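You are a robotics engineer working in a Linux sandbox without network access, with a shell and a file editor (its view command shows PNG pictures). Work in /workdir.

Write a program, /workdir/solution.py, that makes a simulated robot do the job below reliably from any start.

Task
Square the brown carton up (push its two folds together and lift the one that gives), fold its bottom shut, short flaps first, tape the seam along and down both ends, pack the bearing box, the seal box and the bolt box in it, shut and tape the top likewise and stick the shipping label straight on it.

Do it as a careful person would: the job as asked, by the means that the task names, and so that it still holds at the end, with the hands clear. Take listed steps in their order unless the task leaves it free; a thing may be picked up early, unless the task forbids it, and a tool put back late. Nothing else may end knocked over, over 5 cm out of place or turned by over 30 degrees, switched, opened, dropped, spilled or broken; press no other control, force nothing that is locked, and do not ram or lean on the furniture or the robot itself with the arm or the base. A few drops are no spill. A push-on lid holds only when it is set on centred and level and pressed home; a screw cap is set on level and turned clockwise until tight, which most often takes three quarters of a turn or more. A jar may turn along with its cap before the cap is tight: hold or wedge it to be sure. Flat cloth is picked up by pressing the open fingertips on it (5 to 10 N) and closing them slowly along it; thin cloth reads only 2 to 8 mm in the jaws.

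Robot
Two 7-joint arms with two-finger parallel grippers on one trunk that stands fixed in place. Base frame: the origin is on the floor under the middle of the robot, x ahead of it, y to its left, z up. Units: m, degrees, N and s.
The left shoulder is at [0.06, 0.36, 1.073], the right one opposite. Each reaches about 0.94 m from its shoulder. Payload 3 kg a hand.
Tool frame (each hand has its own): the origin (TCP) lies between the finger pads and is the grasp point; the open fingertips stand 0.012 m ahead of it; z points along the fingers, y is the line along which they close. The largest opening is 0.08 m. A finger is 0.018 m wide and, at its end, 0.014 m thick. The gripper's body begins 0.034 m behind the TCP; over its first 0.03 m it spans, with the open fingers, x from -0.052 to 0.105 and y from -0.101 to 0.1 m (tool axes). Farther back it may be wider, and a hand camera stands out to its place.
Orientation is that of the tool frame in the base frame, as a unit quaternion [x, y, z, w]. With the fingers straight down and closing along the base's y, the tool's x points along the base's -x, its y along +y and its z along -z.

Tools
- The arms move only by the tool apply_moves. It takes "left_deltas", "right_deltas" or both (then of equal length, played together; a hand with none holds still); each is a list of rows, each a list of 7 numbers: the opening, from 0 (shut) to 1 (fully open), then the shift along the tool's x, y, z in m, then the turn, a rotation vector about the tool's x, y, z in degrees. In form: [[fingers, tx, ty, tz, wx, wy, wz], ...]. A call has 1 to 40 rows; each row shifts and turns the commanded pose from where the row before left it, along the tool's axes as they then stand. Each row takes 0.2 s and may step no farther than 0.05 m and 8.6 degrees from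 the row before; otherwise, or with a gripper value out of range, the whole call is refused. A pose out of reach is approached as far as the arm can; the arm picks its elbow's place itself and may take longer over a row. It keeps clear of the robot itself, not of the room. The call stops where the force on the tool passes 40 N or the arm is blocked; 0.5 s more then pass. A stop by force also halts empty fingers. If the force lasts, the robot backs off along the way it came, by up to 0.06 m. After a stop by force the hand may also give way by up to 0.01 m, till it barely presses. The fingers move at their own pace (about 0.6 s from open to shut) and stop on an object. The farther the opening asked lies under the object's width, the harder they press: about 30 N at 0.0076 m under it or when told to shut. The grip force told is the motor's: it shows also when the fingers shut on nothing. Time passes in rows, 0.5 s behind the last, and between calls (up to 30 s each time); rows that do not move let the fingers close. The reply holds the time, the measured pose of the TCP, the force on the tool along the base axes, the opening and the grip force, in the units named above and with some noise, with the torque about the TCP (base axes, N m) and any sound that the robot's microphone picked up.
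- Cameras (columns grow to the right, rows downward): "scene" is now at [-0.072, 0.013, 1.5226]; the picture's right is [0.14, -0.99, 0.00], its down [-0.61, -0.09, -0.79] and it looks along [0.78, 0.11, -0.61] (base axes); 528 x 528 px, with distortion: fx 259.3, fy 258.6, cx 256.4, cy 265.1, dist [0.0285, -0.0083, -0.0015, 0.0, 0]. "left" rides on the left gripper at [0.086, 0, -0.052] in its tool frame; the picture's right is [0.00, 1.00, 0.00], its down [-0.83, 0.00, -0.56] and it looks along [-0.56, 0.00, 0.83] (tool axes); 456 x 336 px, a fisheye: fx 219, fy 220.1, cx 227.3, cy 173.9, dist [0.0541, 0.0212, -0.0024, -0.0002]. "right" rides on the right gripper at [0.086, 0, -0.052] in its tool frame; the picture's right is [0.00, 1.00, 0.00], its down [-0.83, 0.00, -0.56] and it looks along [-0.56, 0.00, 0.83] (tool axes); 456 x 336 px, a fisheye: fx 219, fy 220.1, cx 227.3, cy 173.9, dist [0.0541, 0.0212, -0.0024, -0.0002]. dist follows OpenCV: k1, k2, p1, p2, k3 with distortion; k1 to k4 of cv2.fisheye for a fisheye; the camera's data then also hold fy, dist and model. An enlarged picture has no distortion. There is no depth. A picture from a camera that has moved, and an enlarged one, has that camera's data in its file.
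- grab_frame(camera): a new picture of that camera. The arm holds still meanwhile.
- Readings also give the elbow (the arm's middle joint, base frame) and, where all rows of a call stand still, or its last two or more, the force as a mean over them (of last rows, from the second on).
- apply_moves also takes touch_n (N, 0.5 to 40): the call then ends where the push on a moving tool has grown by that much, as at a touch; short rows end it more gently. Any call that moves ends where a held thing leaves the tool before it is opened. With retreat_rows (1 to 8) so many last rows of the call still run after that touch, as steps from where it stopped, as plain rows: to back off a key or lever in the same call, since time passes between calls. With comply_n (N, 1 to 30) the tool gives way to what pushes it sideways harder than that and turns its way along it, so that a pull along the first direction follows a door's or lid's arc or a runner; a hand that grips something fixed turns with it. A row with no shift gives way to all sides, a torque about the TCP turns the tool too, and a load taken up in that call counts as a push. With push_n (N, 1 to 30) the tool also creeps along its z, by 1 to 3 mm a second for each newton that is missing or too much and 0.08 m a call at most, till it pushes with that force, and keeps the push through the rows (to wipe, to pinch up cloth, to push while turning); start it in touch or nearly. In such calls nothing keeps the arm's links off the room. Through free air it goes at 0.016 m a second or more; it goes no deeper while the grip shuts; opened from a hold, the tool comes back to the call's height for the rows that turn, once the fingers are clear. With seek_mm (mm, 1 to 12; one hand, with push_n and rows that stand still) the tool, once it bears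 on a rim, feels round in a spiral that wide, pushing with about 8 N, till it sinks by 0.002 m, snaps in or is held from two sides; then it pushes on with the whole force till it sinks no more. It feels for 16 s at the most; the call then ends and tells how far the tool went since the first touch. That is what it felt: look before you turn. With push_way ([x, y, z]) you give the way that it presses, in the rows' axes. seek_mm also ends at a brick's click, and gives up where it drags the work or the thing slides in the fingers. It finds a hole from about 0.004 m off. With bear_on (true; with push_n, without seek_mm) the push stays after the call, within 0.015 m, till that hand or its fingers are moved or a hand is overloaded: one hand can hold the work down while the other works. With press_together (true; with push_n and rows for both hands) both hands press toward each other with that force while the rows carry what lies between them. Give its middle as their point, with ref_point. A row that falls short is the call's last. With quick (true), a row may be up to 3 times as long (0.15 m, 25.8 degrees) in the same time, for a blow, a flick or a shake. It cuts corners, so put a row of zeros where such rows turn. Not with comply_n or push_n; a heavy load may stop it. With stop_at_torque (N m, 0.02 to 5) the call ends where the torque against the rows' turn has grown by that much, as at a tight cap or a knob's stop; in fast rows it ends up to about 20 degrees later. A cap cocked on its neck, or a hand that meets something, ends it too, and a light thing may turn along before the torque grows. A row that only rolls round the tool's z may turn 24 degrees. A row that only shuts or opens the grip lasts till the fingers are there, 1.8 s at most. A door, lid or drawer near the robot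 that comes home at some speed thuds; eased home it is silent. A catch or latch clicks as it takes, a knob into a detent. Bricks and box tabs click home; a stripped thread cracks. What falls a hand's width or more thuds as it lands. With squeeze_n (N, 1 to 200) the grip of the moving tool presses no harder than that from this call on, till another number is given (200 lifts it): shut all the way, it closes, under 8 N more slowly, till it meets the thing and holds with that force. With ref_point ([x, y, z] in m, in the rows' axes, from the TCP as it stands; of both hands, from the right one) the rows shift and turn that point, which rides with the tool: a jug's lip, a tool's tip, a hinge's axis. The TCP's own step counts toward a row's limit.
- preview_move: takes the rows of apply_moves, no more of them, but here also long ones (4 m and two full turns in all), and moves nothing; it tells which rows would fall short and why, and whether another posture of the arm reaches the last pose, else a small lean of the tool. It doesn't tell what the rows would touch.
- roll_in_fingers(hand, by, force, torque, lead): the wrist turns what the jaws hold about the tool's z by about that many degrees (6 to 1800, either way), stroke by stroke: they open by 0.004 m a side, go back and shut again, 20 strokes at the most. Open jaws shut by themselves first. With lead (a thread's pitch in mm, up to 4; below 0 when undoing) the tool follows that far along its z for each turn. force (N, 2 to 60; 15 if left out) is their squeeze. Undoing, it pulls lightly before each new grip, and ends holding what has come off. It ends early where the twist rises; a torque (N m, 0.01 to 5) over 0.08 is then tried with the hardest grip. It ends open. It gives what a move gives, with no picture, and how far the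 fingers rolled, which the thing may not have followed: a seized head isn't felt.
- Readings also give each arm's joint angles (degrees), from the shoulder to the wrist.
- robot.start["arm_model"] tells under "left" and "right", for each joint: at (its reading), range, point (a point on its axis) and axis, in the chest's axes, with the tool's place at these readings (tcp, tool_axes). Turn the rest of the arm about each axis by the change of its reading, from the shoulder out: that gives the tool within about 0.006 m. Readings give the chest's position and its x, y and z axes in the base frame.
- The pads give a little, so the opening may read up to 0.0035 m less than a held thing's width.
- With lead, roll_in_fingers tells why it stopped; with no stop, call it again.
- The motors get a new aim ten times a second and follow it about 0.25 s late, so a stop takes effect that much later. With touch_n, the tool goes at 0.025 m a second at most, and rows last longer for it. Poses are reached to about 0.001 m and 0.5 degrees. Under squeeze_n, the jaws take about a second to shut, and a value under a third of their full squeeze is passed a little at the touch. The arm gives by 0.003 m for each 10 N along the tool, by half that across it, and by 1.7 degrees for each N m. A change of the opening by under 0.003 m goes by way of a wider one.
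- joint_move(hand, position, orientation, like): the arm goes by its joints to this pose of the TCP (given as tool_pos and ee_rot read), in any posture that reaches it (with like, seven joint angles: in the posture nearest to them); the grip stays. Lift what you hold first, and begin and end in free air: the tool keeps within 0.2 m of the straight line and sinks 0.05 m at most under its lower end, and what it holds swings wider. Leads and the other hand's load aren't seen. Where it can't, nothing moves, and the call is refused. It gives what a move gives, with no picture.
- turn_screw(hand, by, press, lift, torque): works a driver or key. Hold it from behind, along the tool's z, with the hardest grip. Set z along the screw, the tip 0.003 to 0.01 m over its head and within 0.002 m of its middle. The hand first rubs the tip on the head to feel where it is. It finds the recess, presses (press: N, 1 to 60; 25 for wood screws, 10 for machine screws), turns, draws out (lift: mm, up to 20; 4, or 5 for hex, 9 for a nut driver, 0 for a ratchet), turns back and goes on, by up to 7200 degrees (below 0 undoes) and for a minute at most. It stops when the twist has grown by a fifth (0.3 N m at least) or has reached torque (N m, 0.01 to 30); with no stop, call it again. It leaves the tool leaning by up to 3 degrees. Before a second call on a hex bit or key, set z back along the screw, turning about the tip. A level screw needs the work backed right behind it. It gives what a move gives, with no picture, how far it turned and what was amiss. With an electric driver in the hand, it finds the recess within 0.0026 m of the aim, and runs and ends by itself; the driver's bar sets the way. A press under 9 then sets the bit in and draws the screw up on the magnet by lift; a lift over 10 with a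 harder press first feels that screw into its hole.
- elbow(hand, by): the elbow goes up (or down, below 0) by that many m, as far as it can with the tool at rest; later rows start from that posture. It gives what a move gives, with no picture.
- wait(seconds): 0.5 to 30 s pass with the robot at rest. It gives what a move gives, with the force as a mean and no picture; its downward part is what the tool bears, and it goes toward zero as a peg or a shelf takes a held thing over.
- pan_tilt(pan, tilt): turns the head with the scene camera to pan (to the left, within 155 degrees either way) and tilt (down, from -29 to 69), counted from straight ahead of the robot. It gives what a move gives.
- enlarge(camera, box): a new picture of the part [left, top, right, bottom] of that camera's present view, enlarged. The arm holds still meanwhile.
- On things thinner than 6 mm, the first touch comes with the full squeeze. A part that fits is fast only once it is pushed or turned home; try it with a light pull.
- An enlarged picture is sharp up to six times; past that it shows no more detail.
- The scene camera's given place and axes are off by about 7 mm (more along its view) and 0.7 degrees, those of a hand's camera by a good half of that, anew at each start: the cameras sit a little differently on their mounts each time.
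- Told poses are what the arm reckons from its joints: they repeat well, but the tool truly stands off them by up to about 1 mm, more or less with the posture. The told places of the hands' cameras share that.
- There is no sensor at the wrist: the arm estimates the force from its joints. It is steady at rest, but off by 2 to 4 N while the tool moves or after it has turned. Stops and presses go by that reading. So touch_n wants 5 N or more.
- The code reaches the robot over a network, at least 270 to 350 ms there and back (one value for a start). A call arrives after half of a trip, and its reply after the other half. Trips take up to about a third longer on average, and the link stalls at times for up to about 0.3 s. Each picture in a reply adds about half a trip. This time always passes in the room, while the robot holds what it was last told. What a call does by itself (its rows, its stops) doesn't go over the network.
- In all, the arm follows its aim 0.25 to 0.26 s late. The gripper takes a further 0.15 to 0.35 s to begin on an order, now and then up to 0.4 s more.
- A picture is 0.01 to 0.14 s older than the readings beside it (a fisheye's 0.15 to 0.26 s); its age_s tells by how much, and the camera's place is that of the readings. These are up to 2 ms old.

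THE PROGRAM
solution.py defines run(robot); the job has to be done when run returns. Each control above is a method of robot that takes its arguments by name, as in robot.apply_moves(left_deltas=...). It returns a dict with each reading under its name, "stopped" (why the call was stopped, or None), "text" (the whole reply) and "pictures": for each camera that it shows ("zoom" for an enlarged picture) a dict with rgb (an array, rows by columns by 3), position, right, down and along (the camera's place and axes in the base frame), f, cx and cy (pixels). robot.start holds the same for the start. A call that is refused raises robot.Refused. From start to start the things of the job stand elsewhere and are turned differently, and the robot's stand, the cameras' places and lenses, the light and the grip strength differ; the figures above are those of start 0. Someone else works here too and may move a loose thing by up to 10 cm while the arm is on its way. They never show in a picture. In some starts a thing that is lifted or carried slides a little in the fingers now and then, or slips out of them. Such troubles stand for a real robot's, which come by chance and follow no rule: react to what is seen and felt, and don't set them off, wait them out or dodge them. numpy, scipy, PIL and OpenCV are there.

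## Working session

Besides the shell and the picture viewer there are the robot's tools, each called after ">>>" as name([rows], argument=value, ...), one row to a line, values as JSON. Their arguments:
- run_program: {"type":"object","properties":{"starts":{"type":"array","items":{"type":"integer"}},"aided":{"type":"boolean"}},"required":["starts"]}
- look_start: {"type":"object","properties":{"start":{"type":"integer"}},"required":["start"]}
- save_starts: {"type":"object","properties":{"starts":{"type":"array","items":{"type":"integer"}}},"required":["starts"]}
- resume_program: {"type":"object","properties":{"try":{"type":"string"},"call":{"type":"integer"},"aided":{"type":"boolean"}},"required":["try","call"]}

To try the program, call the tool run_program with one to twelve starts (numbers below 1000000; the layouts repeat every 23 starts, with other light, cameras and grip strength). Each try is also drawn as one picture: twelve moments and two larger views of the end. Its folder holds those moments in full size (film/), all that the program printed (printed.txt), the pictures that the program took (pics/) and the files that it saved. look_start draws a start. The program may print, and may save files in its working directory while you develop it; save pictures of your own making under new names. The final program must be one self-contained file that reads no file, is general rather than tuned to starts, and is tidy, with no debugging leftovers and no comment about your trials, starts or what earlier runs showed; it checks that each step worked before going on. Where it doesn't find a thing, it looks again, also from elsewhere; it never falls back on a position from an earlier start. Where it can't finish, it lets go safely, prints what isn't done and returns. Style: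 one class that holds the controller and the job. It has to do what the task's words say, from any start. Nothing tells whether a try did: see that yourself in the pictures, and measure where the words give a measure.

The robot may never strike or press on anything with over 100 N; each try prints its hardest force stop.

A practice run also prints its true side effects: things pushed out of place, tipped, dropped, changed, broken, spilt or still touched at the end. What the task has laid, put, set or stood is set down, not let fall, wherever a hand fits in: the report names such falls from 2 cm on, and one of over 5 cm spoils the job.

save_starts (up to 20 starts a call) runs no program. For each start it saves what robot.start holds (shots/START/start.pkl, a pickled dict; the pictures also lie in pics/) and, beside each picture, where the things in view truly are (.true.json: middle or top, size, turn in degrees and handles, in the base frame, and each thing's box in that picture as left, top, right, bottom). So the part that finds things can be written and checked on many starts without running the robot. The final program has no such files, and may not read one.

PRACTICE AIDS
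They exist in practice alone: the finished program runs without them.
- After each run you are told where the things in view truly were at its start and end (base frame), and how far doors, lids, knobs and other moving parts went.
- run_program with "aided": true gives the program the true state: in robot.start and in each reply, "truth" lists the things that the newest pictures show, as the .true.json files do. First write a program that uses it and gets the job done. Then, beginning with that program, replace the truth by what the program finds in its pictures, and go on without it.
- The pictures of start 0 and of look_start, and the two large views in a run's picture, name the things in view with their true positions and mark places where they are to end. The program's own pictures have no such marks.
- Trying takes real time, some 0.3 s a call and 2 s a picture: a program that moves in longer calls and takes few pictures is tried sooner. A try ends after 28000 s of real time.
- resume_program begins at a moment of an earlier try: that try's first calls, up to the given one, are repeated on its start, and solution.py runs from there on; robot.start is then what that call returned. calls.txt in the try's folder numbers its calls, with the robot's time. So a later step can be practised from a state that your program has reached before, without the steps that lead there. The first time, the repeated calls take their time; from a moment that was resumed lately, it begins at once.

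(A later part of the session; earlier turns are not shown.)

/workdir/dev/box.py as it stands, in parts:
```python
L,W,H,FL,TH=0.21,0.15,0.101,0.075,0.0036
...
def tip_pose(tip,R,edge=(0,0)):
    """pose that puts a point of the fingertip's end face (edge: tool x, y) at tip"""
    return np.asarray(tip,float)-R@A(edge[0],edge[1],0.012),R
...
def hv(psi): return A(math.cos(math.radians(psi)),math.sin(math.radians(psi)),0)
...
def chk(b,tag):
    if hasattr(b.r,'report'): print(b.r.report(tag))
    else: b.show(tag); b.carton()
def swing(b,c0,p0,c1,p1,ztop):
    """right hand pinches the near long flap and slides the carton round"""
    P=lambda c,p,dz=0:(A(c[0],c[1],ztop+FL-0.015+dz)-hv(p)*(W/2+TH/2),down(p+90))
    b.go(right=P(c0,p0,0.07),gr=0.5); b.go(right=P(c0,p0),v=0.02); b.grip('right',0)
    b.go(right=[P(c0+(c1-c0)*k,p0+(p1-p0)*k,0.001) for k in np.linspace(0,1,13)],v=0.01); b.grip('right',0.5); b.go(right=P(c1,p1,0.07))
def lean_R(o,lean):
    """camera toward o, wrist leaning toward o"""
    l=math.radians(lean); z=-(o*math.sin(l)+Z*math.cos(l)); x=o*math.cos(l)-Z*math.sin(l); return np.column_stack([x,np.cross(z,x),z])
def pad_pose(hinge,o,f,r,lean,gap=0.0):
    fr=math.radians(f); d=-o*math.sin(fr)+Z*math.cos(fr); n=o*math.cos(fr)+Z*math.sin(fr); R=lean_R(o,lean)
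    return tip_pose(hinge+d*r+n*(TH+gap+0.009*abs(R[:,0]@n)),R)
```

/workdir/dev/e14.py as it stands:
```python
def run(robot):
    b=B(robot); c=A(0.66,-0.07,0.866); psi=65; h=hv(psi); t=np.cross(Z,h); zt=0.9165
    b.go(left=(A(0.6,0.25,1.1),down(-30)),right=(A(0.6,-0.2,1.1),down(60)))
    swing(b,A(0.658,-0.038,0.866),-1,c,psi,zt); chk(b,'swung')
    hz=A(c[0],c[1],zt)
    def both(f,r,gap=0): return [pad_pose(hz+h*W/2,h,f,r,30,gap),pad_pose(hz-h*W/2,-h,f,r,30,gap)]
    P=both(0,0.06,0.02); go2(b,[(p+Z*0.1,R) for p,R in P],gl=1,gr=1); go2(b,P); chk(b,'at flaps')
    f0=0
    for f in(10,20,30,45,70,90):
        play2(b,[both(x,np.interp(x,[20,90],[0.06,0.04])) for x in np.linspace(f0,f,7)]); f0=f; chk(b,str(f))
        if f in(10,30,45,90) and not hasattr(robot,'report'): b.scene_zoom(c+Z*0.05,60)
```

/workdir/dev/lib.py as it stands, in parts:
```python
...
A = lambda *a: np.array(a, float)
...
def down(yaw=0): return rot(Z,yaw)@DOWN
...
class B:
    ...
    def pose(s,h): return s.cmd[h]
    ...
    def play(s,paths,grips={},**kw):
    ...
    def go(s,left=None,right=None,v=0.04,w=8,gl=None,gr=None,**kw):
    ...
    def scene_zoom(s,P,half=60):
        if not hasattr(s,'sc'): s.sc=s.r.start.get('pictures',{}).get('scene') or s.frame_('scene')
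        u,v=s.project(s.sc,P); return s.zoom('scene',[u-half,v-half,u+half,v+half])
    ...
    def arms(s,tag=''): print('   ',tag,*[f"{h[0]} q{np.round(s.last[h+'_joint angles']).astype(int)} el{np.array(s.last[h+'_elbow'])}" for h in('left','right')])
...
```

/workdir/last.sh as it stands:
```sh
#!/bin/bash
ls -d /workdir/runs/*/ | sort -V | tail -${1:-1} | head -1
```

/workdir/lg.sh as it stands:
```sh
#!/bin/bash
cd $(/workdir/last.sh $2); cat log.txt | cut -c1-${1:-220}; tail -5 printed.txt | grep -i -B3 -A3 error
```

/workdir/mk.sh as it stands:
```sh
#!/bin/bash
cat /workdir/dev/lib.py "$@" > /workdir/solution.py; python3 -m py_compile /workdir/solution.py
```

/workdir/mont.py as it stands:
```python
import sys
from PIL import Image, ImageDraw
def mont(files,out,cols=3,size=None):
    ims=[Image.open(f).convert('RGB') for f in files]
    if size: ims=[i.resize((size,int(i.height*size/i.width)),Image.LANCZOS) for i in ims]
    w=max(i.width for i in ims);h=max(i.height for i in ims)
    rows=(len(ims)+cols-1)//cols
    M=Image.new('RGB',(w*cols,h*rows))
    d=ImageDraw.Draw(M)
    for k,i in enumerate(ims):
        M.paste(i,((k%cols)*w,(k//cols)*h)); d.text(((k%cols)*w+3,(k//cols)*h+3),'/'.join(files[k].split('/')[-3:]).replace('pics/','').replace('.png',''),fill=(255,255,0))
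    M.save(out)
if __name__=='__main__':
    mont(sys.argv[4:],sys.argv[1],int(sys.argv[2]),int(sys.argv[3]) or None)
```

```bash
cd /workdir && sed -i "s/if hasattr(b.r,'report'): print/if type(b.r).__name__=='Dry': print/" dev/box.py && sed -i "s/not hasattr(robot,'report')/type(robot).__name__!='Dry'/" dev/e14.py && cat $(./last.sh)/calls.txt | tail -8 && ls $(./last.sh) && cat dev/dry.py dev/kin.py
```

```text
48 144.1 s enlarge
49 146.9 s apply_moves
50 149.5 s apply_moves
51 151.2 s apply_moves
52 153.5 s apply_moves
53 157.5 s apply_moves
54 159.0 s apply_moves
55 160.3 s apply_moves
calls.txt
film
film.png
pics
printed.txt
solution.py
"""kinematic stand-in for the robot: min-norm tracking + clearances"""
import sys; sys.path.insert(0,'/workdir/dev')
import numpy as np, pickle
from scipy.spatial.transform import Rotation as Rot
from kin import ARM
HS=('left','right')
def step(arm,q,p,R,its=5):
    for i in range(its):
        a,B,Pt,Ax=arm.fk(q,True)
        e=np.r_[p-a,0.3*Rot.from_matrix(R@B.T).as_rotvec()]
        if np.linalg.norm(e)<2e-5: break
        J=np.vstack([np.cross(Ax,a-Pt).T,0.3*Ax.T]); w=np.ones(7)
        for k in range(3):
            d=np.degrees((J*w).T@np.linalg.solve((J*w)@J.T+1e-4*np.eye(6),e))
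            bad=((q+d<arm.rng[:,0])|(q+d>arm.rng[:,1]))&(w>0)
            if not bad.any(): break
            w[bad]=0
        q=np.clip(q+d,arm.rng[:,0],arm.rng[:,1])
    a,B=arm.fk(q)
    return q,np.linalg.norm(p-a)+0.1*Rot.from_matrix(R@B.T).magnitude()
def balls(arm,q):
    p,R,P,Ax=arm.fk(q,True); out=[]
    seg=lambda a,b,r,n:[(*(a+(b-a)*k/(n-1)),r) for k in range(n)]
    out+=seg(P[0],P[2],0.07,4)+seg(P[3],P[4],0.065,7)+[(*P[3],0.09),(*P[6],0.055)]+seg(p-R[:,2]*0.13,p-R[:,2]*0.25,0.05,3)
    out+=seg(p+R@[0,-0.075,-0.065],p+R@[0,0.075,-0.065],0.033,5)+[(*(p+R@[0.09,0,-0.068]),0.024),(*(p+R@[-0.04,0,-0.064]),0.022)]
    return np.array(out)
class Refused(Exception): pass
class Dry:
    Refused=Refused
    def __init__(s,q=None,start=9):
        st=pickle.load(open(f'/workdir/shots/{start}/start.pkl','rb'))
        s.q={h:np.array(q[h] if q else st[h+'_joint angles'],float) for h in HS}; s.g={h:1 for h in HS}; s.t=0
        s.cmd={h:ARM[h].fk(s.q[h]) for h in HS}; s.reset(); s.start=dict(s.reply(),arm_model=st['arm_model'])
    def reset(s): s.st=dict(lm=999,rm=999,lj=0,rj=0,lq4=999,rq4=999,ely=0,gap=9,err=0,lq6=999,rq6=999)
    def note(s):
        st=s.st
        for h in HS:
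            a=ARM[h]; m=np.minimum(s.q[h]-a.rng[:,0],a.rng[:,1]-s.q[h])
            if m.min()<st[h[0]+'m']: st[h[0]+'m']=m.min(); st[h[0]+'j']=m.argmin()+1
            st[h[0]+'q4']=min(st[h[0]+'q4'],s.q[h][3]); st[h[0]+'q6']=min(st[h[0]+'q6'],s.q[h][5])
        st['ely']=max(st['ely'],ARM['left'].fk(s.q['left'],True)[2][3][1])
        a,b=[balls(ARM[h],s.q[h]) for h in HS]
        st['gap']=min(st['gap'],(np.linalg.norm(a[:,None,:3]-b[None,:,:3],axis=2)-a[:,None,3]-b[None,:,3]).min())
    def report(s,tag=''):
        t=s.st; o=f"{tag:14s} marg L{t['lm']:.0f}(j{t['lj']}) R{t['rm']:.0f}(j{t['rj']}) q4 {t['lq4']:.0f}/{t['rq4']:.0f} q6 {t['lq6']:.0f}/{t['rq6']:.0f} ely {t['ely']:.2f} gap {t['gap']*1000:.0f} err {t['err']*1000:.0f} | "+' '.join(str(np.round(s.q[h]).astype(int).tolist()).replace(' ','') for h in HS); s.reset(); return o
    def reply(s):
        r={'t':s.t,'stopped':None,'text':''}
        for h in HS:
            p,R,P,_=ARM[h].fk(s.q[h],True)
            r.update({h+'_tool_pos':p.tolist(),h+'_ee_rot':Rot.from_matrix(R).as_quat().tolist(),h+'_force':[0,0,0],h+'_torque':[0,0,0],h+'_opening':max(0.022,0.08*s.g[h]),h+'_grip_force':0,h+'_joint angles':s.q[h].tolist(),h+'_elbow':P[3].tolist()})
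        return r
    def apply_moves(s,left_deltas=None,right_deltas=None,**kw):
        rows={h:d for h,d in zip(HS,(left_deltas,right_deltas)) if d}
        for i in range(len(next(iter(rows.values())))):
            for h,d in rows.items():
                r=d[i]; assert np.linalg.norm(r[1:4])<=0.0501 and np.linalg.norm(r[4:])<=8.61,('row too long',h,i,r)
                p,R=s.cmd[h]; s.cmd[h]=(p+R@r[1:4],R@Rot.from_rotvec(r[4:],degrees=True).as_matrix()); s.g[h]=r[0]
                s.q[h],e=step(ARM[h],s.q[h],*s.cmd[h]); s.st['err']=max(s.st['err'],e)
            s.note(); s.t+=0.2
        s.t+=0.9; return s.reply()
    def wait(s,seconds): s.t+=seconds; return s.reply()
    def elbow(s,hand,by):
        arm=ARM[hand]; z=lambda q:arm.fk(q,True)[2][3][2]; q=s.q[hand]; goal=z(q)+by
        for k in range(150):
            a,B,Pt,Ax=arm.fk(q,True); n=np.linalg.svd(np.vstack([np.cross(Ax,a-Pt).T,Ax.T]))[2][-1]*2
            if (z(q+n)-z(q))*by<0: n=-n
            q2,e=step(arm,q+n,*s.cmd[hand])
            if (z(q2)-z(q))*np.sign(by)<2e-5 or e>1e-3 or arm.marg(q2)<2: break
            q=q2
            if (z(q)-goal)*by>=0: break
        s.q[hand]=q; s.note(); return s.reply()
import pickle, numpy as np
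from scipy.spatial.transform import Rotation as Rot
from scipy.optimize import least_squares
_st=pickle.load(open('/workdir/shots/0/start.pkl','rb'))
class Arm:
    def __init__(s,h):
        m=_st['arm_model'][h]; s.h=h
        s.at=np.array(m['at']); s.rng=np.array(m['range'],float); s.pt=np.array(m['point'])+[0,0,1.073]
        s.ax=np.array(m['axis']); s.ax/=np.linalg.norm(s.ax,axis=1)[:,None]
        s.tcp=np.array(m['tcp'])+[0,0,1.073]; s.R=Rot.from_matrix(np.array(m['tool_axes']).T).as_matrix()
    def fk(s,q,full=False):
        R=np.eye(3);t=np.zeros(3);P=[];Ax=[]
        for i in range(7):
            P.append(R@s.pt[i]+t);Ax.append(R@s.ax[i])
            a=np.radians(q[i]-s.at[i]);k=s.ax[i];K=np.array([[0,-k[2],k[1]],[k[2],0,-k[0]],[-k[1],k[0],0]])
            r=np.eye(3)+np.sin(a)*K+(1-np.cos(a))*K@K
            t=t+R@(s.pt[i]-r@s.pt[i]);R=R@r
        if full: return R@s.tcp+t,R@s.R,np.array(P),np.array(Ax)
        return R@s.tcp+t,R@s.R
    def ik(s,p,R,q0=None,it=60,margin=4):
        q=np.array(s.at if q0 is None else q0,float); mid=s.rng.mean(1); half=(s.rng[:,1]-s.rng[:,0])/2
        for k in range(it):
            a,B,P,Ax=s.fk(q,True)
            e=np.r_[p-a,0.3*Rot.from_matrix(R@B.T).as_rotvec()]
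            J=np.vstack([np.cross(Ax,a-P).T,0.3*Ax.T])
            u=(q-mid)/half; w=1/(1+30*np.abs(u)**12)
            Ji=(J*w).T@np.linalg.inv((J*w)@J.T+1e-4*np.eye(6))
            n=np.linalg.norm(e); e=e*min(1,0.08/max(n,1e-9))
            g=-0.15*u**3*(k<it-10)
            q=np.clip(q+np.degrees(Ji@e+(np.eye(7)-Ji@J)@g),s.rng[:,0]+margin,s.rng[:,1]-margin)
        a,B=s.fk(q)
        return q,np.linalg.norm(p-a),np.degrees(Rot.from_matrix(R@B.T).magnitude())
    def sols(s,p,R,n=12,seed=0):
        rg=np.random.default_rng(seed);out=[]
        for i in range(n):
            q0=s.at if i==0 else rg.uniform(s.rng[:,0]*0.7,s.rng[:,1]*0.7)
            q,e,a=s.ik(p,R,q0,80)
            if e<0.002 and a<0.5 and not any(np.abs(q-o).max()<15 for o in out): out.append(q)
        return out
    def marg(s,q): return np.minimum(q-s.rng[:,0],s.rng[:,1]-q).min()
ARM={h:Arm(h) for h in('left','right')}
if __name__=='__main__':
    np.set_printoptions(precision=3,suppress=True)
    for k in (1,5):
        st=pickle.load(open(f'/workdir/shots/{k}/start.pkl','rb'))
        for h in ARM: print(ARM[h].fk(st[h+'_joint angles'])[0],st[h+'_tool_pos'])
    print(ARM['right'].fk([0,0,0,90,0,90,0],True))
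    print(ARM['left'].fk([0,0,0,90,0,90,0],True))
```

```bash
cd /workdir && python3 - <<'E'
s=open('dev/e14.py').read()
s=s.replace("    b.go(left=(A(0.6,0.25,1.1),down(-30)),right=(A(0.6,-0.2,1.1),down(60)))\n    swing(b,A(0.658,-0.038,0.866),-1,c,psi,zt); chk(b,'swung')\n","")
open('dev/e15.py','w').write(s)
E
./mk.sh dev/box.py dev/e15.py; cat dev/e15.py
```

```text
def run(robot):
    b=B(robot); c=A(0.66,-0.07,0.866); psi=65; h=hv(psi); t=np.cross(Z,h); zt=0.9165
    hz=A(c[0],c[1],zt)
    def both(f,r,gap=0): return [pad_pose(hz+h*W/2,h,f,r,30,gap),pad_pose(hz-h*W/2,-h,f,r,30,gap)]
    P=both(0,0.06,0.02); go2(b,[(p+Z*0.1,R) for p,R in P],gl=1,gr=1); go2(b,P); chk(b,'at flaps')
    f0=0
    for f in(10,20,30,45,70,90):
        play2(b,[both(x,np.interp(x,[20,90],[0.06,0.04])) for x in np.linspace(f0,f,7)]); f0=f; chk(b,str(f))
        if f in(10,30,45,90) and type(robot).__name__!='Dry': b.scene_zoom(c+Z*0.05,60)
```

>>> resume_program(try="027_start9", call=55, aided=true)

```text
start 9: the program crashed; ended at 175 s after 11 calls; force stops 2, the hardest at 44 N; side effects: pk carton back bottom is still touched; pk carton front bottom is still touched; picture: runs/028_start9/film.png
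truly, at the start (base frame, m): bearing box middle [0.65, 0.34, 0.752], turned -93.0 degrees; brown carton inside top [0.685, 0.06, 0.818], turned -90.0 degrees; seal box middle [0.66, 0.24, 0.75], turned -86.0 degrees; bolt box middle [0.91, 0.175, 0.757], turned -93.0 degrees; shipping label middle [0.815, 0.335, 0.815], turned -90.0 degrees; brown carton back bottom flap middle [0.641, -0.09, 0.751], turned to 0.0 degrees (shut 90.0, open 0.0); brown carton right bottom flap middle [0.645, -0.12, 0.744], turned to -0.0 degrees (shut 90.0, open 0.0); brown carton front bottom flap middle [0.641, 0.06, 0.742], turned to 0.0 degrees (shut 90.0, open 0.0); brown carton left bottom flap middle [0.645, 0.09, 0.748], turned to 0.0 degrees (shut 90.0, open 0.0); brown carton back wall middle [0.73, -0.09, 0.751], turned to 178.0 degrees (shut 90.0, open 0.0); brown carton left wall middle [0.73, 0.09, 0.748], turned to 2.0 degrees (shut 90.0, open 0.0); brown carton back top flap middle [0.819, -0.09, 0.751], turned to 0.0 degrees (shut 90.0, open 0.0); brown carton front top flap middle [0.819, 0.06, 0.742], turned to 0.0 degrees (shut 90.0, open 0.0); brown carton left top flap middle [0.815, 0.09, 0.748], turned to 0.0 degrees (shut 90.0, open 0.0); blue tape gun middle [0.754, -0.356, 0.769], turned 10.0 degrees
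truly, at the end (base frame, m): brown carton middle [0.636, -0.135, 0.866], turned -24.0 degrees; bearing box middle [0.65, 0.34, 0.752], turned -93.0 degrees; brown carton inside top [0.667, -0.065, 0.911], turned -24.0 degrees; seal box middle [0.66, 0.24, 0.75], turned -86.0 degrees; bolt box middle [0.91, 0.175, 0.757], turned -93.0 degrees; shipping label middle [0.815, 0.335, 0.815], turned -90.0 degrees; brown carton front bottom flap middle [0.637, -0.132, 0.955], turned to 5.0 degrees (shut 90.0, open 0.0); brown carton back bottom flap middle [0.698, 0.002, 0.955], turned to 5.0 degrees (shut 90.0, open 0.0); brown carton back wall middle [0.699, 0.005, 0.867], turned to 90.1 degrees (shut 90.0, open 0.0); brown carton right bottom flap middle [0.735, -0.096, 0.933], turned to 59.1 degrees (shut 90.0, open 0.0); brown carton left bottom flap middle [0.6, -0.034, 0.933], turned to 58.8 degrees (shut 90.0, open 0.0); brown carton right wall middle [0.765, -0.109, 0.867], turned to 89.9 degrees (shut 90.0, open 0.0); brown carton left wall middle [0.57, -0.02, 0.867], turned to 89.9 degrees (shut 90.0, open 0.0); brown carton front top flap middle [0.636, -0.135, 0.778], turned to -0.3 degrees (shut 90.0, open 0.0); brown carton back top flap middle [0.699, 0.005, 0.778], turned to 0.8 degrees (shut 90.0, open 0.0); brown carton right top flap middle [0.765, -0.109, 0.782], turned to 0.0 degrees (shut 90.0, open 0.0)
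truly, parts that move: brown carton back bottom flap turns from 90 (shut) to 0 (open) degrees: 0 at the start, 0 to 5.3 on the way, 5 at the end; brown carton right bottom flap turns from 90 (shut) to 0 (open) degrees: -0 at the start, -0 to 59.1 on the way, 59.1 at the end; brown carton front bottom flap turns from 90 (shut) to 0 (open) degrees: 0 at the start, 0 to 5.3 on the way, 5 at the end; brown carton left bottom flap turns from 90 (shut) to 0 (open) degrees: 0 at the start, 0 to 58.9 on the way, 58.8 at the end; brown carton back wall turns from 90 (shut) to 0 (open) degrees: 178 at the start, 90 to 178 on the way, 90.1 at the end; brown carton left wall turns from 90 (shut) to 0 (open) degrees: 2 at the start, 2 to 90 on the way, 89.9 at the end; brown carton back top flap turns from 90 (shut) to 0 (open) degrees: 0 at the start, 0 to 1.5 on the way, 0.8 at the end; brown carton front top flap turns from 90 (shut) to 0 (open) degrees: 0 at the start, -0.5 to 1.1 on the way, -0.3 at the end
Traceback (most recent call last):
  File "solution.py", line 141, in run
    play2(b,[both(x,np.interp(x,[20,90],[0.06,0.04])) for x in np.linspace(f0,f,7)]); f0=f; chk(b,str(f))
    ~~~~~^^^^^^^^^^^^^^^^^^^^^^^^^^^^^^^^^^^^^^^^^^^^^^^^^^^^^^^^^^^^^^^^^^^^^^^^^^^
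  File "solution.py", line 102, in play2
    def play2(b,P,**kw): return b.play({'left':[p[0] for p in P],'right':[p[1] for p in P]},**kw)
                                ~~~~~~^^^^^^^^^^^^^^^^^^^^^^^^^^^^^^^^^^^^^^^^^^^^^^^^^^^^^^^^^^^
  File "solution.py", line 46, in play
    r=s.upd(s.r.apply_moves(**{h+'_deltas':rows[h][i:i+40] for h in rows},**kw))
            ~~~~~~~~~~~~~~~^^^^^^^^^^^^^^^^^^^^^^^^^^^^^^^^^^^^^^^^^^^^^^^^^^^^
Refused: row 1 steps farther than a row can; nothing moved
```

```bash
cd /workdir && ./lg.sh 220; ls runs/028_start9/pics
```

```text
at flaps t 165.2 | l p[0.7066 0.0318 0.987 ] e[-0.9 -0.1  0.1] F[-2.2  6.7  5.4] o0.08 | r p[ 0.6125 -0.1728  0.9865] e[-0.  -0.9 -0.4] F[ 0.6 -1.6  5.8] o0.08
    walls 87.0 87.0 bot LRFB [58.7, 59.0, 0.0, 0.0] top [0.0, 0.0, 0.8, 0.7] [[0.626, -0.14, 0.866], -25.0, 90]
10 t 167.5 | l p[0.6971 0.009  0.9886] e[2.9 5.7 0.8] F[ 2.2 17.2  4.2] o0.08 | r p[ 0.6255 -0.148   0.9879] e[-0.3 -4.7  0.1] F[-5.1 -9.   4.6] o0.08
    walls 89.9 89.9 bot LRFB [58.7, 59.0, 5.1, 5.1] top [0.0, 0.0, 0.5, 0.8] [[0.63, -0.139, 0.866], -25.0, 90]
20 t 171.0 | l p[0.7    0.0109 0.9886] e[10.7 18.1  2.1] F[13.2 35.8  6.5] o0.08 | r p[ 0.6293 -0.1455  0.9879] e[ -1.4 -12.7   1.4] F[-16.  -32.1   7.3] o0.08
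    walls 89.9 89.9 bot LRFB [58.9, 59.1, 5.3, 5.3] top [0.0, 0.0, -0.3, 1.5] [[0.633, -0.137, 0.866], -24.0, 90]
   TEXT ['stopped in row 3 (left hand): the force on the tool passed its limit at 40 N (the readings are from after the stop); the commanded pose is now the measured one']
     l q[ -8  46  44  78  -2  64 -89] el[0.335  0.343  1.2479] r q[-28  14  48 126  26  27 -70] el[ 0.2018 -0.368   1.367 ]
30 t 172.4 | l p[0.7004 0.0116 0.9886] e[0. 0. 0.] F[-2.3  9.8  5.6] o0.08 | r p[ 0.6291 -0.1462  0.9879] e[0. 0. 0.] F[-2.6 -3.5  5. ] o0.08
    walls 89.9 89.9 bot LRFB [58.8, 59.1, 5.0, 5.0] top [0.0, 0.0, -0.3, 1.3] [[0.633, -0.137, 0.867], -25.0, 90]
   TEXT ['stopped in row 2 (left hand): the force on the tool passed its limit at 44 N (the readings are from after the stop); the commanded pose is now the measured one']
     l q[ -8  46  43  78  -2  64 -89] el[0.335  0.343  1.2479] r q[-28  15  47 125  25  28 -69] el[ 0.2071 -0.3691  1.3648]
45 t 174.2 | l p[0.7033 0.0144 0.9877] e[0. 0. 0.] F[-1.3  9.6  4.4] o0.08 | r p[ 0.6328 -0.144   0.9864] e[0. 0. 0.] F[ 0.2 -2.1  6.8] o0.08
    walls 89.9 89.9 bot LRFB [58.8, 59.1, 5.0, 5.0] top [0.0, 0.0, -0.5, 0.8] [[0.636, -0.134, 0.866], -24.0, 90]
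087_scene.json
087_scene.png
088_zoom.json
088_zoom.png
091_zoom.json
091_zoom.png
093_zoom.json
093_zoom.png
```

View /workdir/runs/028_start9/film.png

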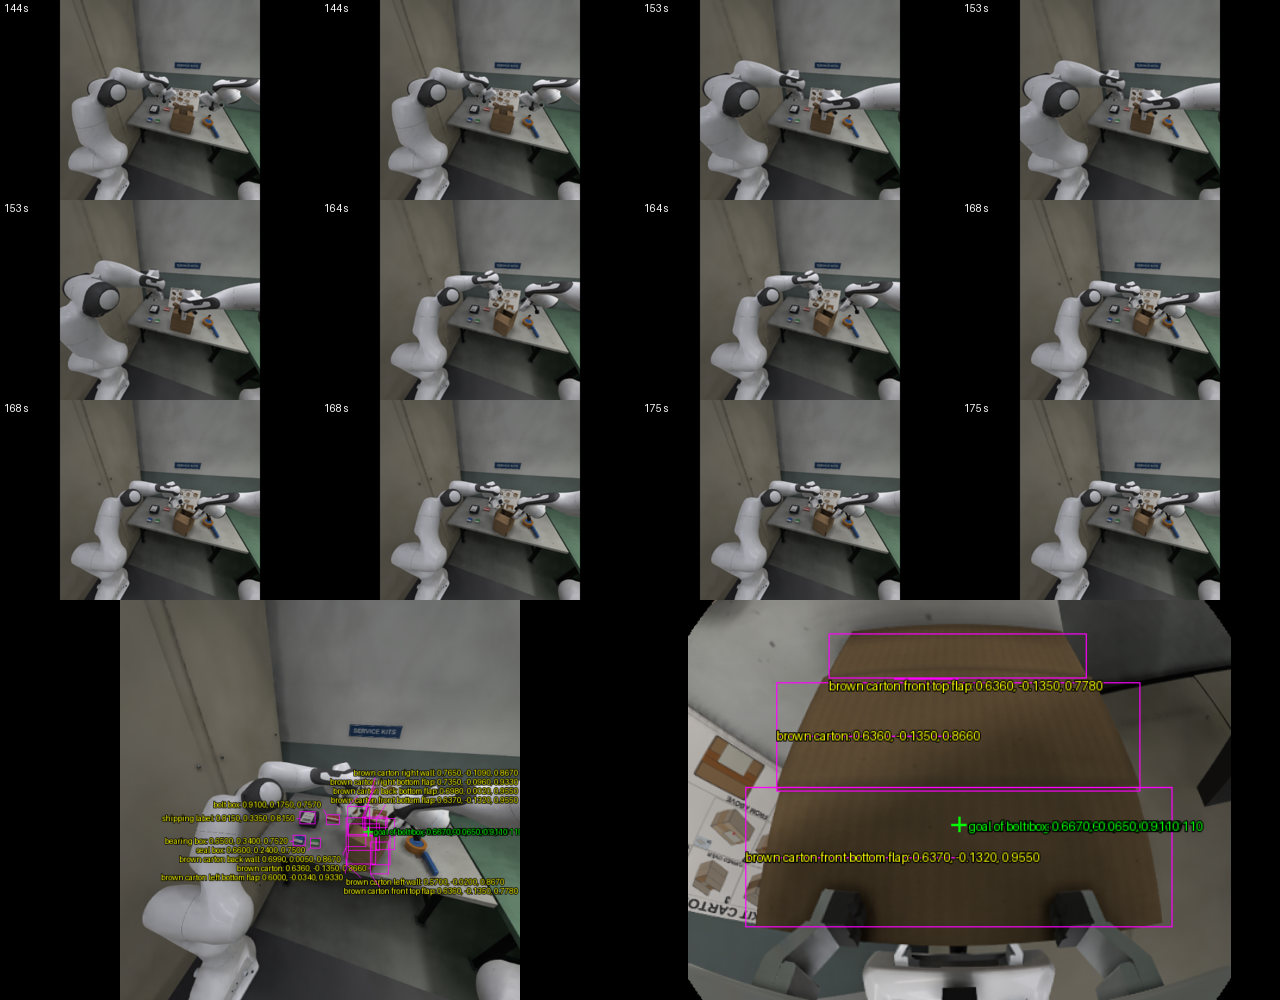

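```bash
cd /workdir
ls pics | head -50; ls runs; cat shots/9/*scene*.true.json 2>/dev/null | head -5; ls shots/9 shots/9/pics 2>/dev/null
```

```text
002_start0
004_start8
005_start8
006_start8
007_start8
008_start8
009_start8
010_start8
011_start8
012_start8
013_start8
014_start8
015_start8
016_start9
017_start9
018_start9
019_start9
020_start9
021_start9
022_start9
023_start9
024_start9
025_start9
026_start9
027_start9
028_start9
shots/9:
pics
start.pkl

shots/9/pics:
000_left.json
000_left.png
000_left.true.json
000_right.json
000_right.png
000_right.true.json
000_scene.json
000_scene.png
000_scene.true.json
```

```bash
cd /workdir && for d in runs/*; do echo $d $(ls $d/pics 2>/dev/null | grep png | tr '\n' ' '); done | cut -c1-260; ls /tmp/*.png dev/*.png 2>/dev/null | head -60
```

```text
runs/002_start0 000_left.png 000_right.png 000_scene.png 001_zoom.png 002_zoom.png 003_zoom.png 004_zoom.png 005_zoom.png 006_zoom.png 008_zoom.png 010_zoom.png 011_zoom.png
runs/004_start8 000_left.png 000_right.png 000_scene.png 006_zoom.png 011_zoom.png 018_zoom.png 024_zoom.png 027_zoom.png
runs/005_start8 000_left.png 000_right.png 000_scene.png 002_zoom.png 009_zoom.png 011_scene.png 014_zoom.png 018_zoom.png 022_zoom.png 025_zoom.png 029_zoom.png
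runs/006_start8 000_left.png 000_right.png 000_scene.png 003_scene.png 005_zoom.png 008_zoom.png 013_zoom.png 022_zoom.png 026_zoom.png
runs/007_start8 000_left.png 000_right.png 000_scene.png 003_scene.png 005_zoom.png 008_zoom.png 025_zoom.png 029_zoom.png
runs/008_start8 000_left.png 000_right.png 000_scene.png 015_zoom.png
runs/009_start8 000_left.png 000_right.png 000_scene.png 009_zoom.png
runs/010_start8 000_left.png 000_right.png 000_scene.png 013_zoom.png 017_zoom.png 024_zoom.png
runs/011_start8 000_left.png 000_right.png 000_scene.png 016_zoom.png 023_zoom.png 029_zoom.png
runs/012_start8 000_left.png 000_right.png 000_scene.png 017_zoom.png 019_zoom.png 021_zoom.png 024_zoom.png 026_zoom.png 029_zoom.png 031_zoom.png 033_zoom.png
runs/013_start8 000_left.png 000_right.png 000_scene.png 017_zoom.png 019_zoom.png 022_zoom.png 024_zoom.png 027_zoom.png 029_zoom.png 031_zoom.png 034_zoom.png
runs/014_start8 000_left.png 000_right.png 000_scene.png 007_scene.png 027_zoom.png 031_zoom.png 033_zoom.png 035_zoom.png 038_zoom.png 040_zoom.png 043_zoom.png 045_zoom.png
runs/015_start8 000_left.png 000_right.png 000_scene.png 026_zoom.png 030_zoom.png 032_zoom.png 034_zoom.png 037_zoom.png 039_zoom.png 042_zoom.png 044_zoom.png
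runs/016_start9 000_left.png 000_right.png 000_scene.png
runs/017_start9 000_left.png 000_right.png 000_scene.png 014_zoom.png 016_zoom.png
runs/018_start9
runs/019_start9
runs/020_start9 037_scene.png 038_zoom.png 044_zoom.png 048_zoom.png
runs/021_start9
runs/022_start9 050_zoom.png 056_scene.png 057_zoom.png 061_zoom.png 065_zoom.png 070_zoom.png
runs/023_start9 072_zoom.png 088_scene.png 089_zoom.png 091_zoom.png 093_zoom.png 095_zoom.png 098_zoom.png 100_zoom.png
runs/024_start9 090_zoom.png 092_zoom.png
runs/025_start9 100_scene.png 101_zoom.png 105_zoom.png 109_zoom.png 111_zoom.png 112_zoom.png
runs/026_start9 100_scene.png 101_zoom.png 104_zoom.png 109_zoom.png 112_zoom.png 117_zoom.png 120_zoom.png 125_zoom.png 128_zoom.png 132_zoom.png 136_zoom.png
runs/027_start9 073_zoom.png
runs/028_start9 087_scene.png 088_zoom.png 091_zoom.png 093_zoom.png
/tmp/m.png
```

```bash
cd /workdir && python3 mont.py /tmp/m.png 4 420 runs/002_start0/pics/00[1-6]_zoom.png runs/002_start0/pics/008_zoom.png runs/002_start0/pics/01[01]_zoom.png runs/025_start9/pics/10[159]_zoom.png
```

```text
(no output)
```

View /tmp/m.png

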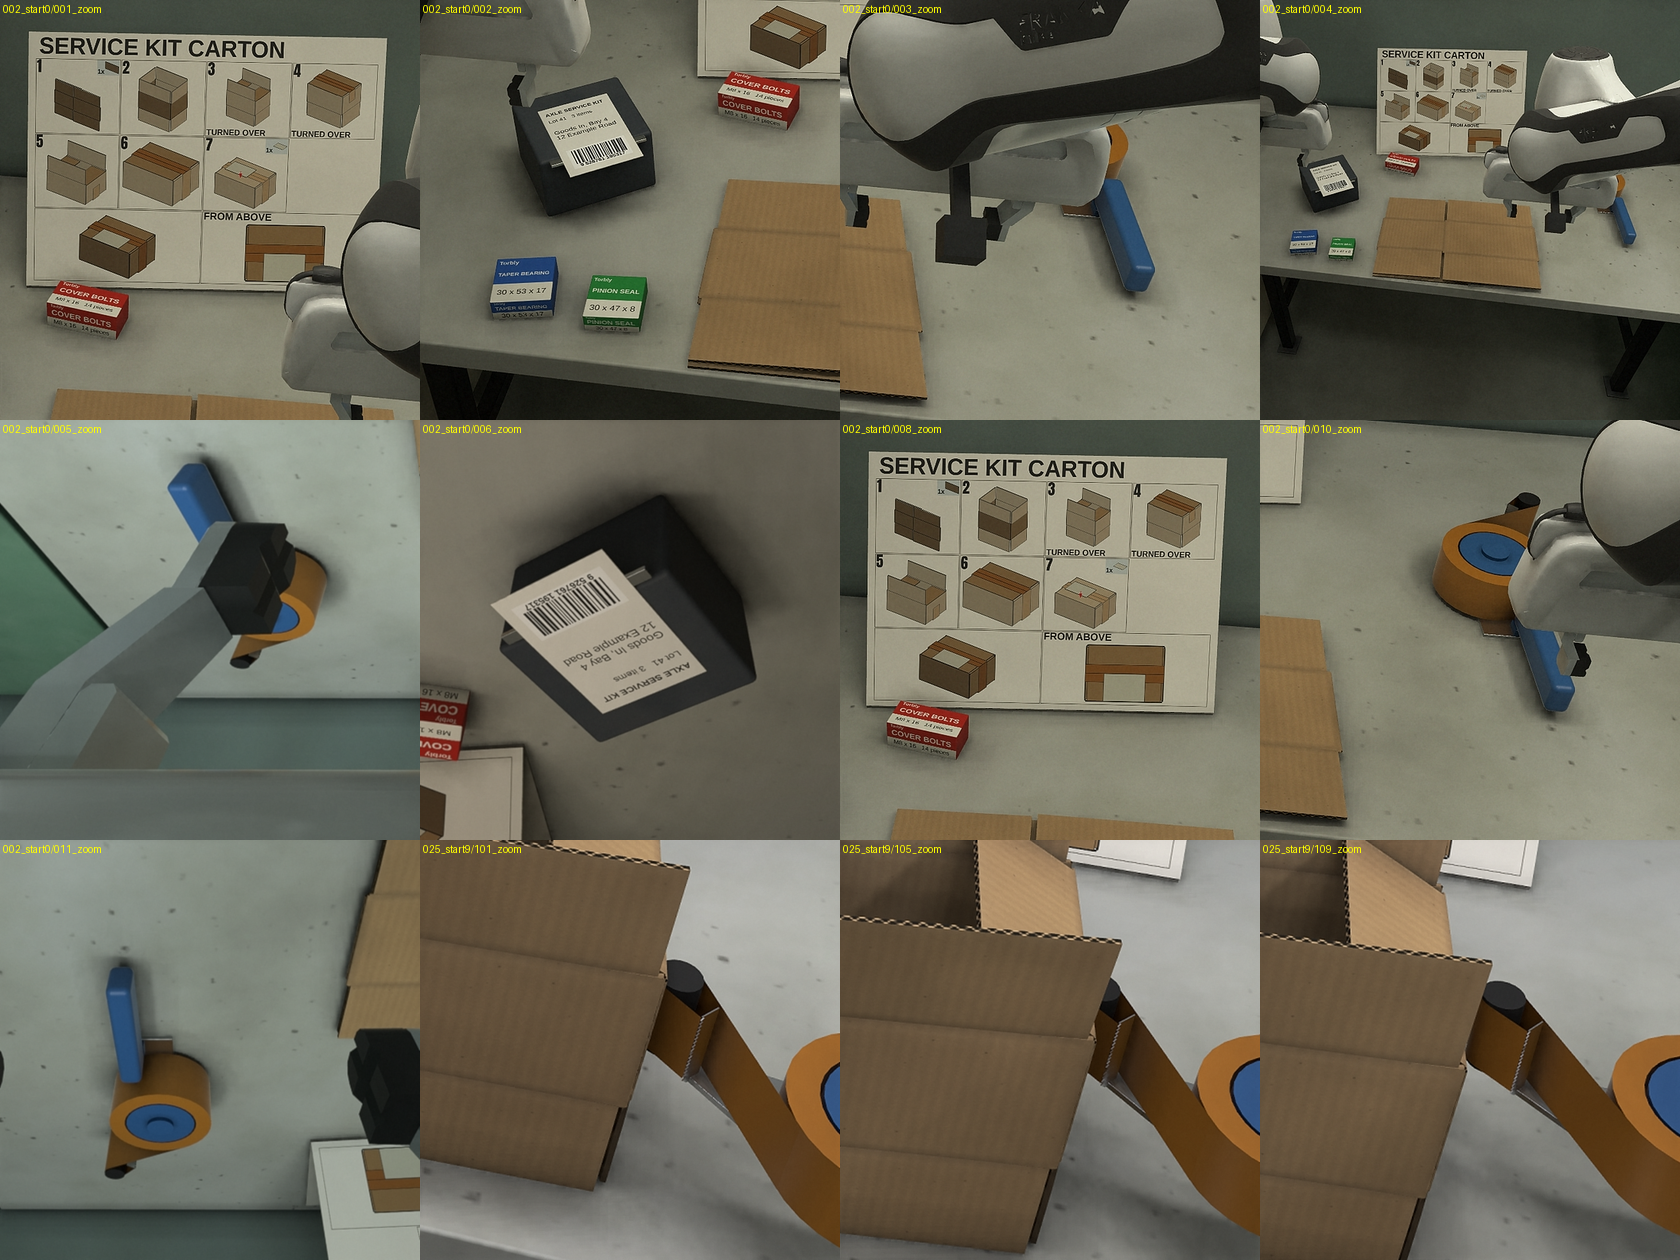

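```bash
cd /workdir && python3 mont.py /tmp/m.png 3 560 runs/025_start9/pics/11[12]_zoom.png runs/026_start9/pics/10[149]_zoom.png runs/026_start9/pics/1{12,17,20,25}_zoom.png
```

```text
(no output)
```

View /tmp/m.png

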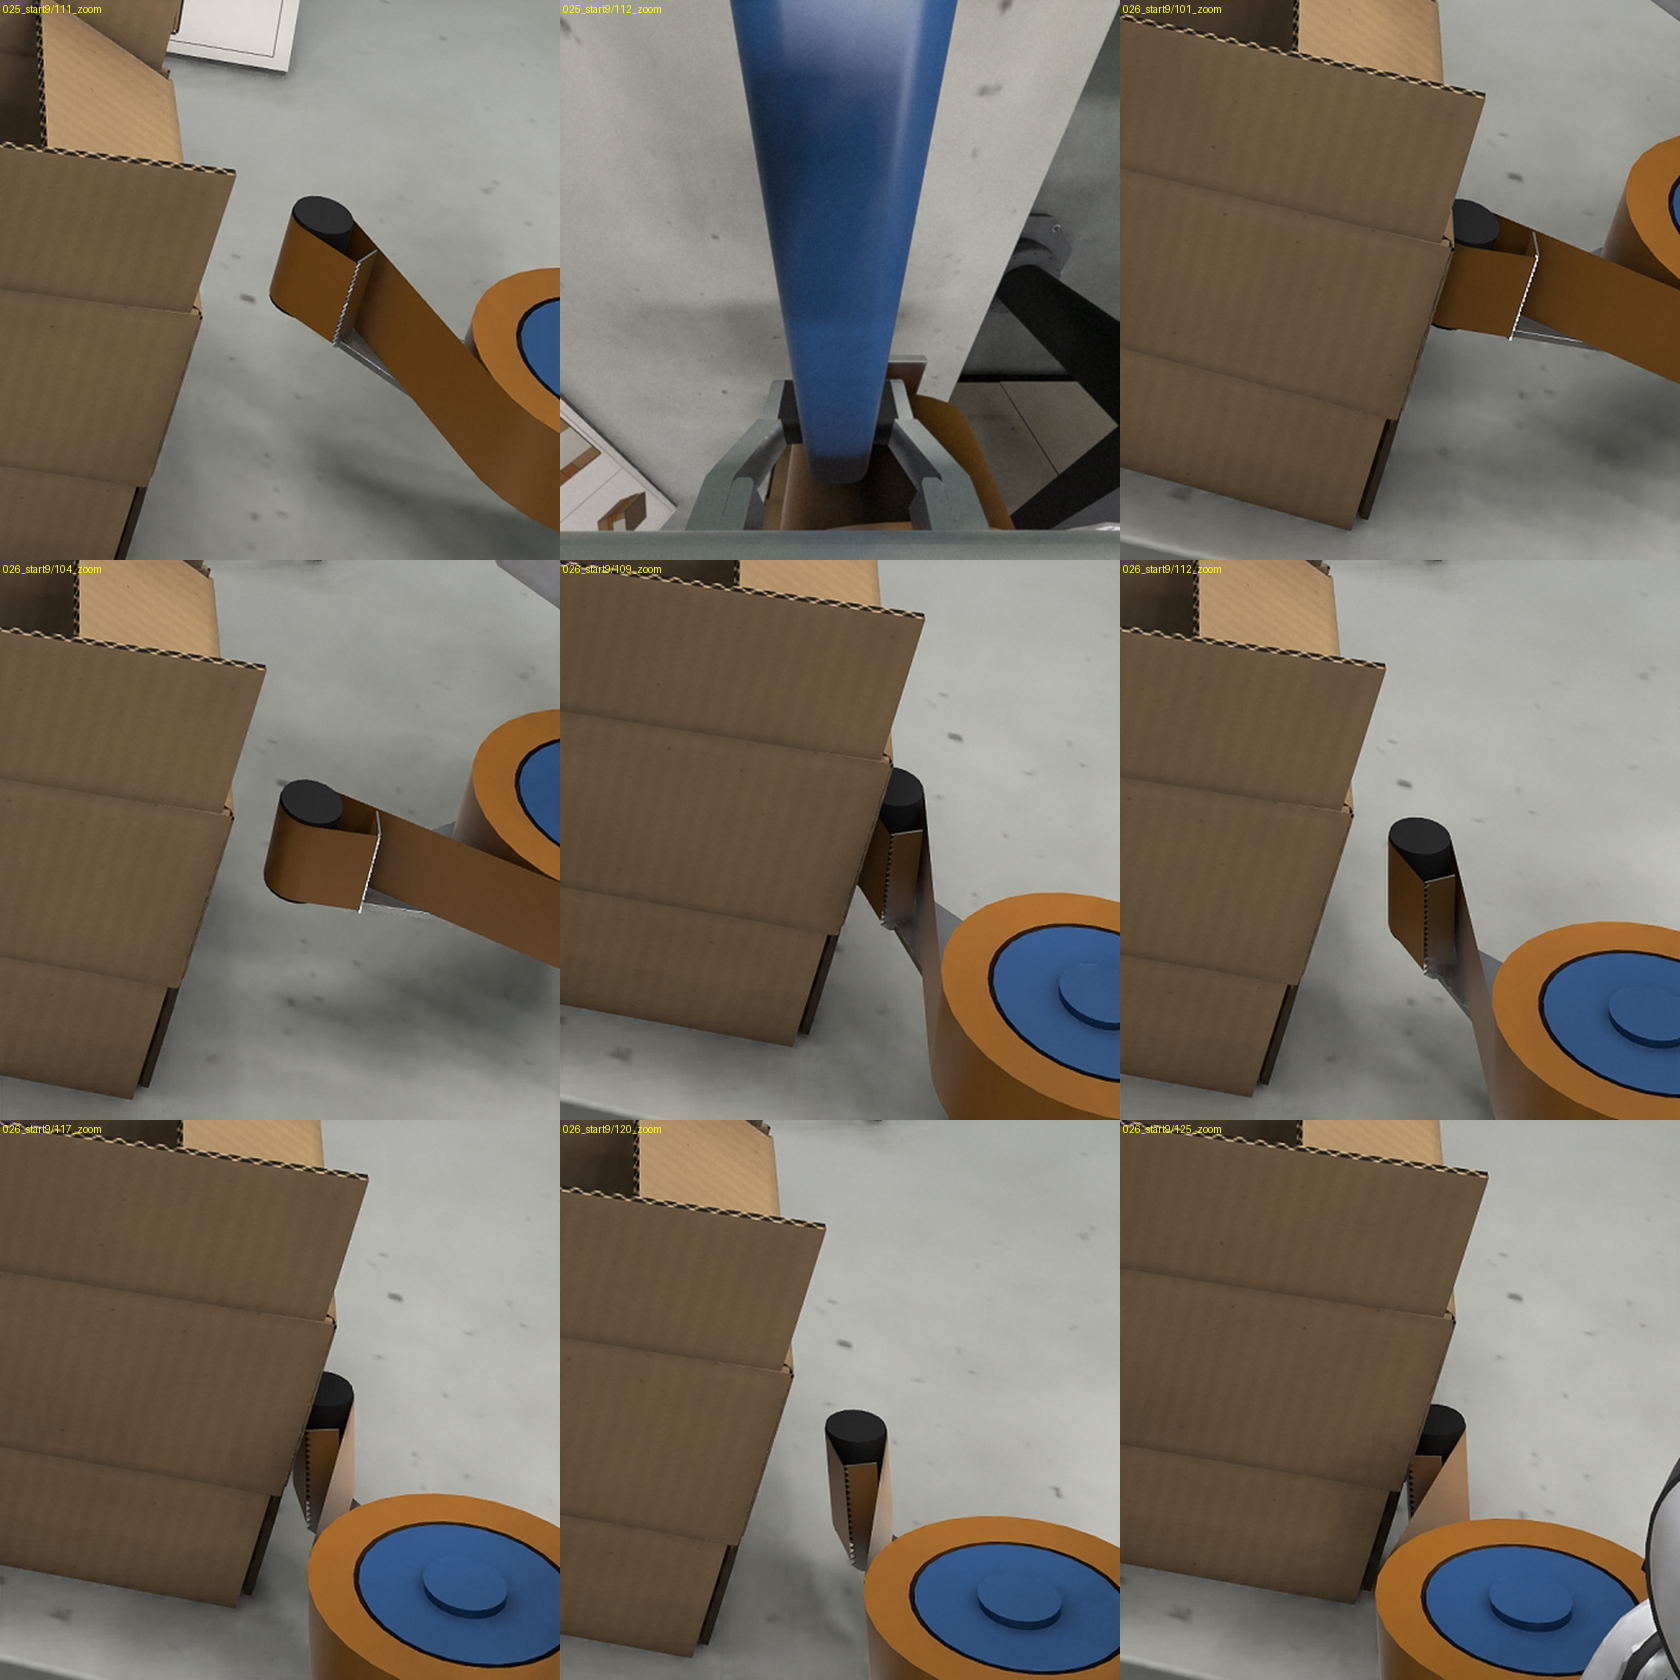

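```bash
cd /workdir && cat dryrun.sh dev/p3.py && cat > dev/e16.py <<'E'
def run(robot):
    b=B(robot); c=A(0.661,-0.072,0.866); psi=65; h=hv(psi); t=np.cross(Z,h); zt=0.9165; real=type(robot).__name__!='Dry'
    hz=A(c[0],c[1],zt); b.arms()
    near=lambda f,r,gap=0:pad_pose(hz-h*W/2,-h,f,r,30,gap)
    far=lambda f,r,gap=0:pad_pose(hz+h*W/2,h,f,r,30,gap)
    Rl=lean_R(h,0); hold=hz+h*0.04+Z*0.011
    p,R=near(0,0.06,0.02)
    b.go(left=(hold+Z*0.1,Rl),right=(p+Z*0.1,R),gl=1,gr=1); chk(b,'above')
    b.go(left=hold+Z*0.05,right=(p,R)); b.go(left=hold,v=0.01); chk(b,'short held')
    rr=lambda x:np.interp(x,[20,90],[0.06,0.045])
    b.play({'right':[near(x,rr(x)) for x in np.linspace(0,90,19)]}); chk(b,'near in')
    if real: b.scene_zoom(c+Z*0.05,60)
    p,R=far(0,0.06,0.02)
    b.go(left=[hold+Z*0.1,(p+Z*0.06,R),(p,R)]); chk(b,'at far')
    b.play({'left':[far(x,rr(x)) for x in np.linspace(0,90,19)]}); chk(b,'far in')
    if real: b.scene_zoom(c+Z*0.05,60)
    b.play({'left':[far(x,rr(x)) for x in np.linspace(90,40,5)],'right':[near(x,rr(x)) for x in np.linspace(90,40,5)]})
    b.go(left=b.pose('left')[0]+Z*0.08,right=b.pose('right')[0]+Z*0.08); chk(b,'free')
    b.go(right=(A(0.6,-0.36,1.05),down(10)))
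    Rh=lean_R(t,25); p,_=tip_pose(hz+t*0.07+Z*TH,Rh,(0.009,0))
    b.go(left=(p+Z*0.09,Rh),gl=0.55); b.go(left=p,v=0.01); chk(b,'long held')
    if real: b.scene_zoom(c+Z*0.05,60)
E
./mk.sh dev/box.py dev/e16.py; ./dryrun.sh "[-8,46,44,78,-2,64,-89]" "[-28,14,48,126,26,27,-70]"
```

```text
#!/bin/bash
# dryrun.sh "qleft" "qright": runs solution.py on the kinematic stand-in
cd /tmp; python3 - "$@" <<'P'
import sys,runpy; sys.path.insert(0,'/workdir/dev'); import dry
q={h:eval(a) for h,a in zip(('left','right'),sys.argv[1:])} or None
try: runpy.run_path('/workdir/solution.py')['run'](dry.Dry(q))
finally: print(open('log.txt').read())
P
import sys; sys.path.insert(0,'/workdir/dev')
from lib import *; from kin import *; from dry import *
from builtins import print
exec(open('/workdir/dev/gun.py').read())
arm=ARM['right']
def tape_path(c,psi,top,f0,f1):
    h=A(math.cos(math.radians(psi)),math.sin(math.radians(psi)),0); t=np.cross(Z,h); w=-h
    K=A([-0.14,top-0.05,f0],[-0.12,top-0.05,f0],[-0.12,top,f0],[-0.11,top+0.012,f0-10],[0,top+0.012,0],[0.11,top+0.012,-30],[0.12,top,-40],[0.12,top-0.06,f1],[0.13,top-0.06,f1+20],[0.16,top-0.04,f1+20])
    K=np.vstack([np.linspace(a,b,4)[:-1] for a,b in zip(K,K[1:])])
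    return [gun_pose(A(*c,0)+t*s+Z*z,-Z,w,f) for s,z,f in K]
for c in((0.62,-0.1),(0.62,0.0),(0.67,-0.1),(0.67,0)):
  for psi in(45,60,75,90):
    for top in(0.852,0.92):
        P=tape_path(c,psi,top,45,-60); best=None
        for q0 in([-24,57,37,80,88,49,80],[-40,50,70,90,60,49,80],[10,40,0,100,100,60,80],[-60,70,80,100,40,40,80]):
            q,e,a=arm.ik(*P[0],q0,60)
            if e>0.002: continue
            Q=[]; E=0
            for p,R in P: q,e=step(arm,q,p,R,8); E=max(E,e); Q.append(q)
            Q=np.array(Q); sc=min(min(arm.marg(x) for x in Q),Q[:,3].min()-35)-E*5000
            if best is None or sc>best[0]: best=(sc,Q)
        print(c,psi,top,'-' if best is None else (round(best[0]),np.round(best[1][0]).astype(int).tolist(),np.round(best[1][21]).astype(int).tolist()))
     l q[ -8  46  44  78  -2  64 -89] el[0.3339 0.3406 1.2498] r q[-28  14  48 126  26  27 -70] el[ 0.2036 -0.3669  1.3663]
above          marg L55(j2) R48(j4) q4 71/125 q6 65/31 ely 0.32 gap 77 err 0 | [11,41,33,71,-22,74,-72] [-36,-3,50,125,38,44,-76]
short held     marg L53(j2) R44(j4) q4 72/127 q6 63/28 ely 0.27 gap 68 err 0 | [11,46,31,77,-24,63,-70] [-34,9,51,130,34,28,-78]
near in        marg L53(j2) R46(j4) q4 77/122 q6 63/18 ely 0.27 gap -6 err 0 | [11,46,31,77,-24,63,-70] [-19,25,42,122,17,18,-63]
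at far         marg L52(j2) R51(j6) q4 71/122 q6 66/18 ely 0.35 gap -8 err 0 | [-9,47,43,77,0,66,-92] [-19,25,42,122,17,18,-63]
far in         marg L49(j2) R51(j6) q4 78/122 q6 57/18 ely 0.34 gap 23 err 0 | [-3,50,42,81,-1,57,-88] [-19,25,42,122,17,18,-63]
free           marg L49(j2) R50(j4) q4 74/120 q6 57/18 ely 0.33 gap 22 err 0 | [-5,43,45,74,1,69,-85] [-27,10,49,120,25,34,-64]
long held      marg L50(j6) R49(j4) q4 74/122 q6 17/36 ely 0.33 gap 77 err 0 | [27,24,9,116,-26,17,33] [-36,0,36,122,0,58,-10]
```

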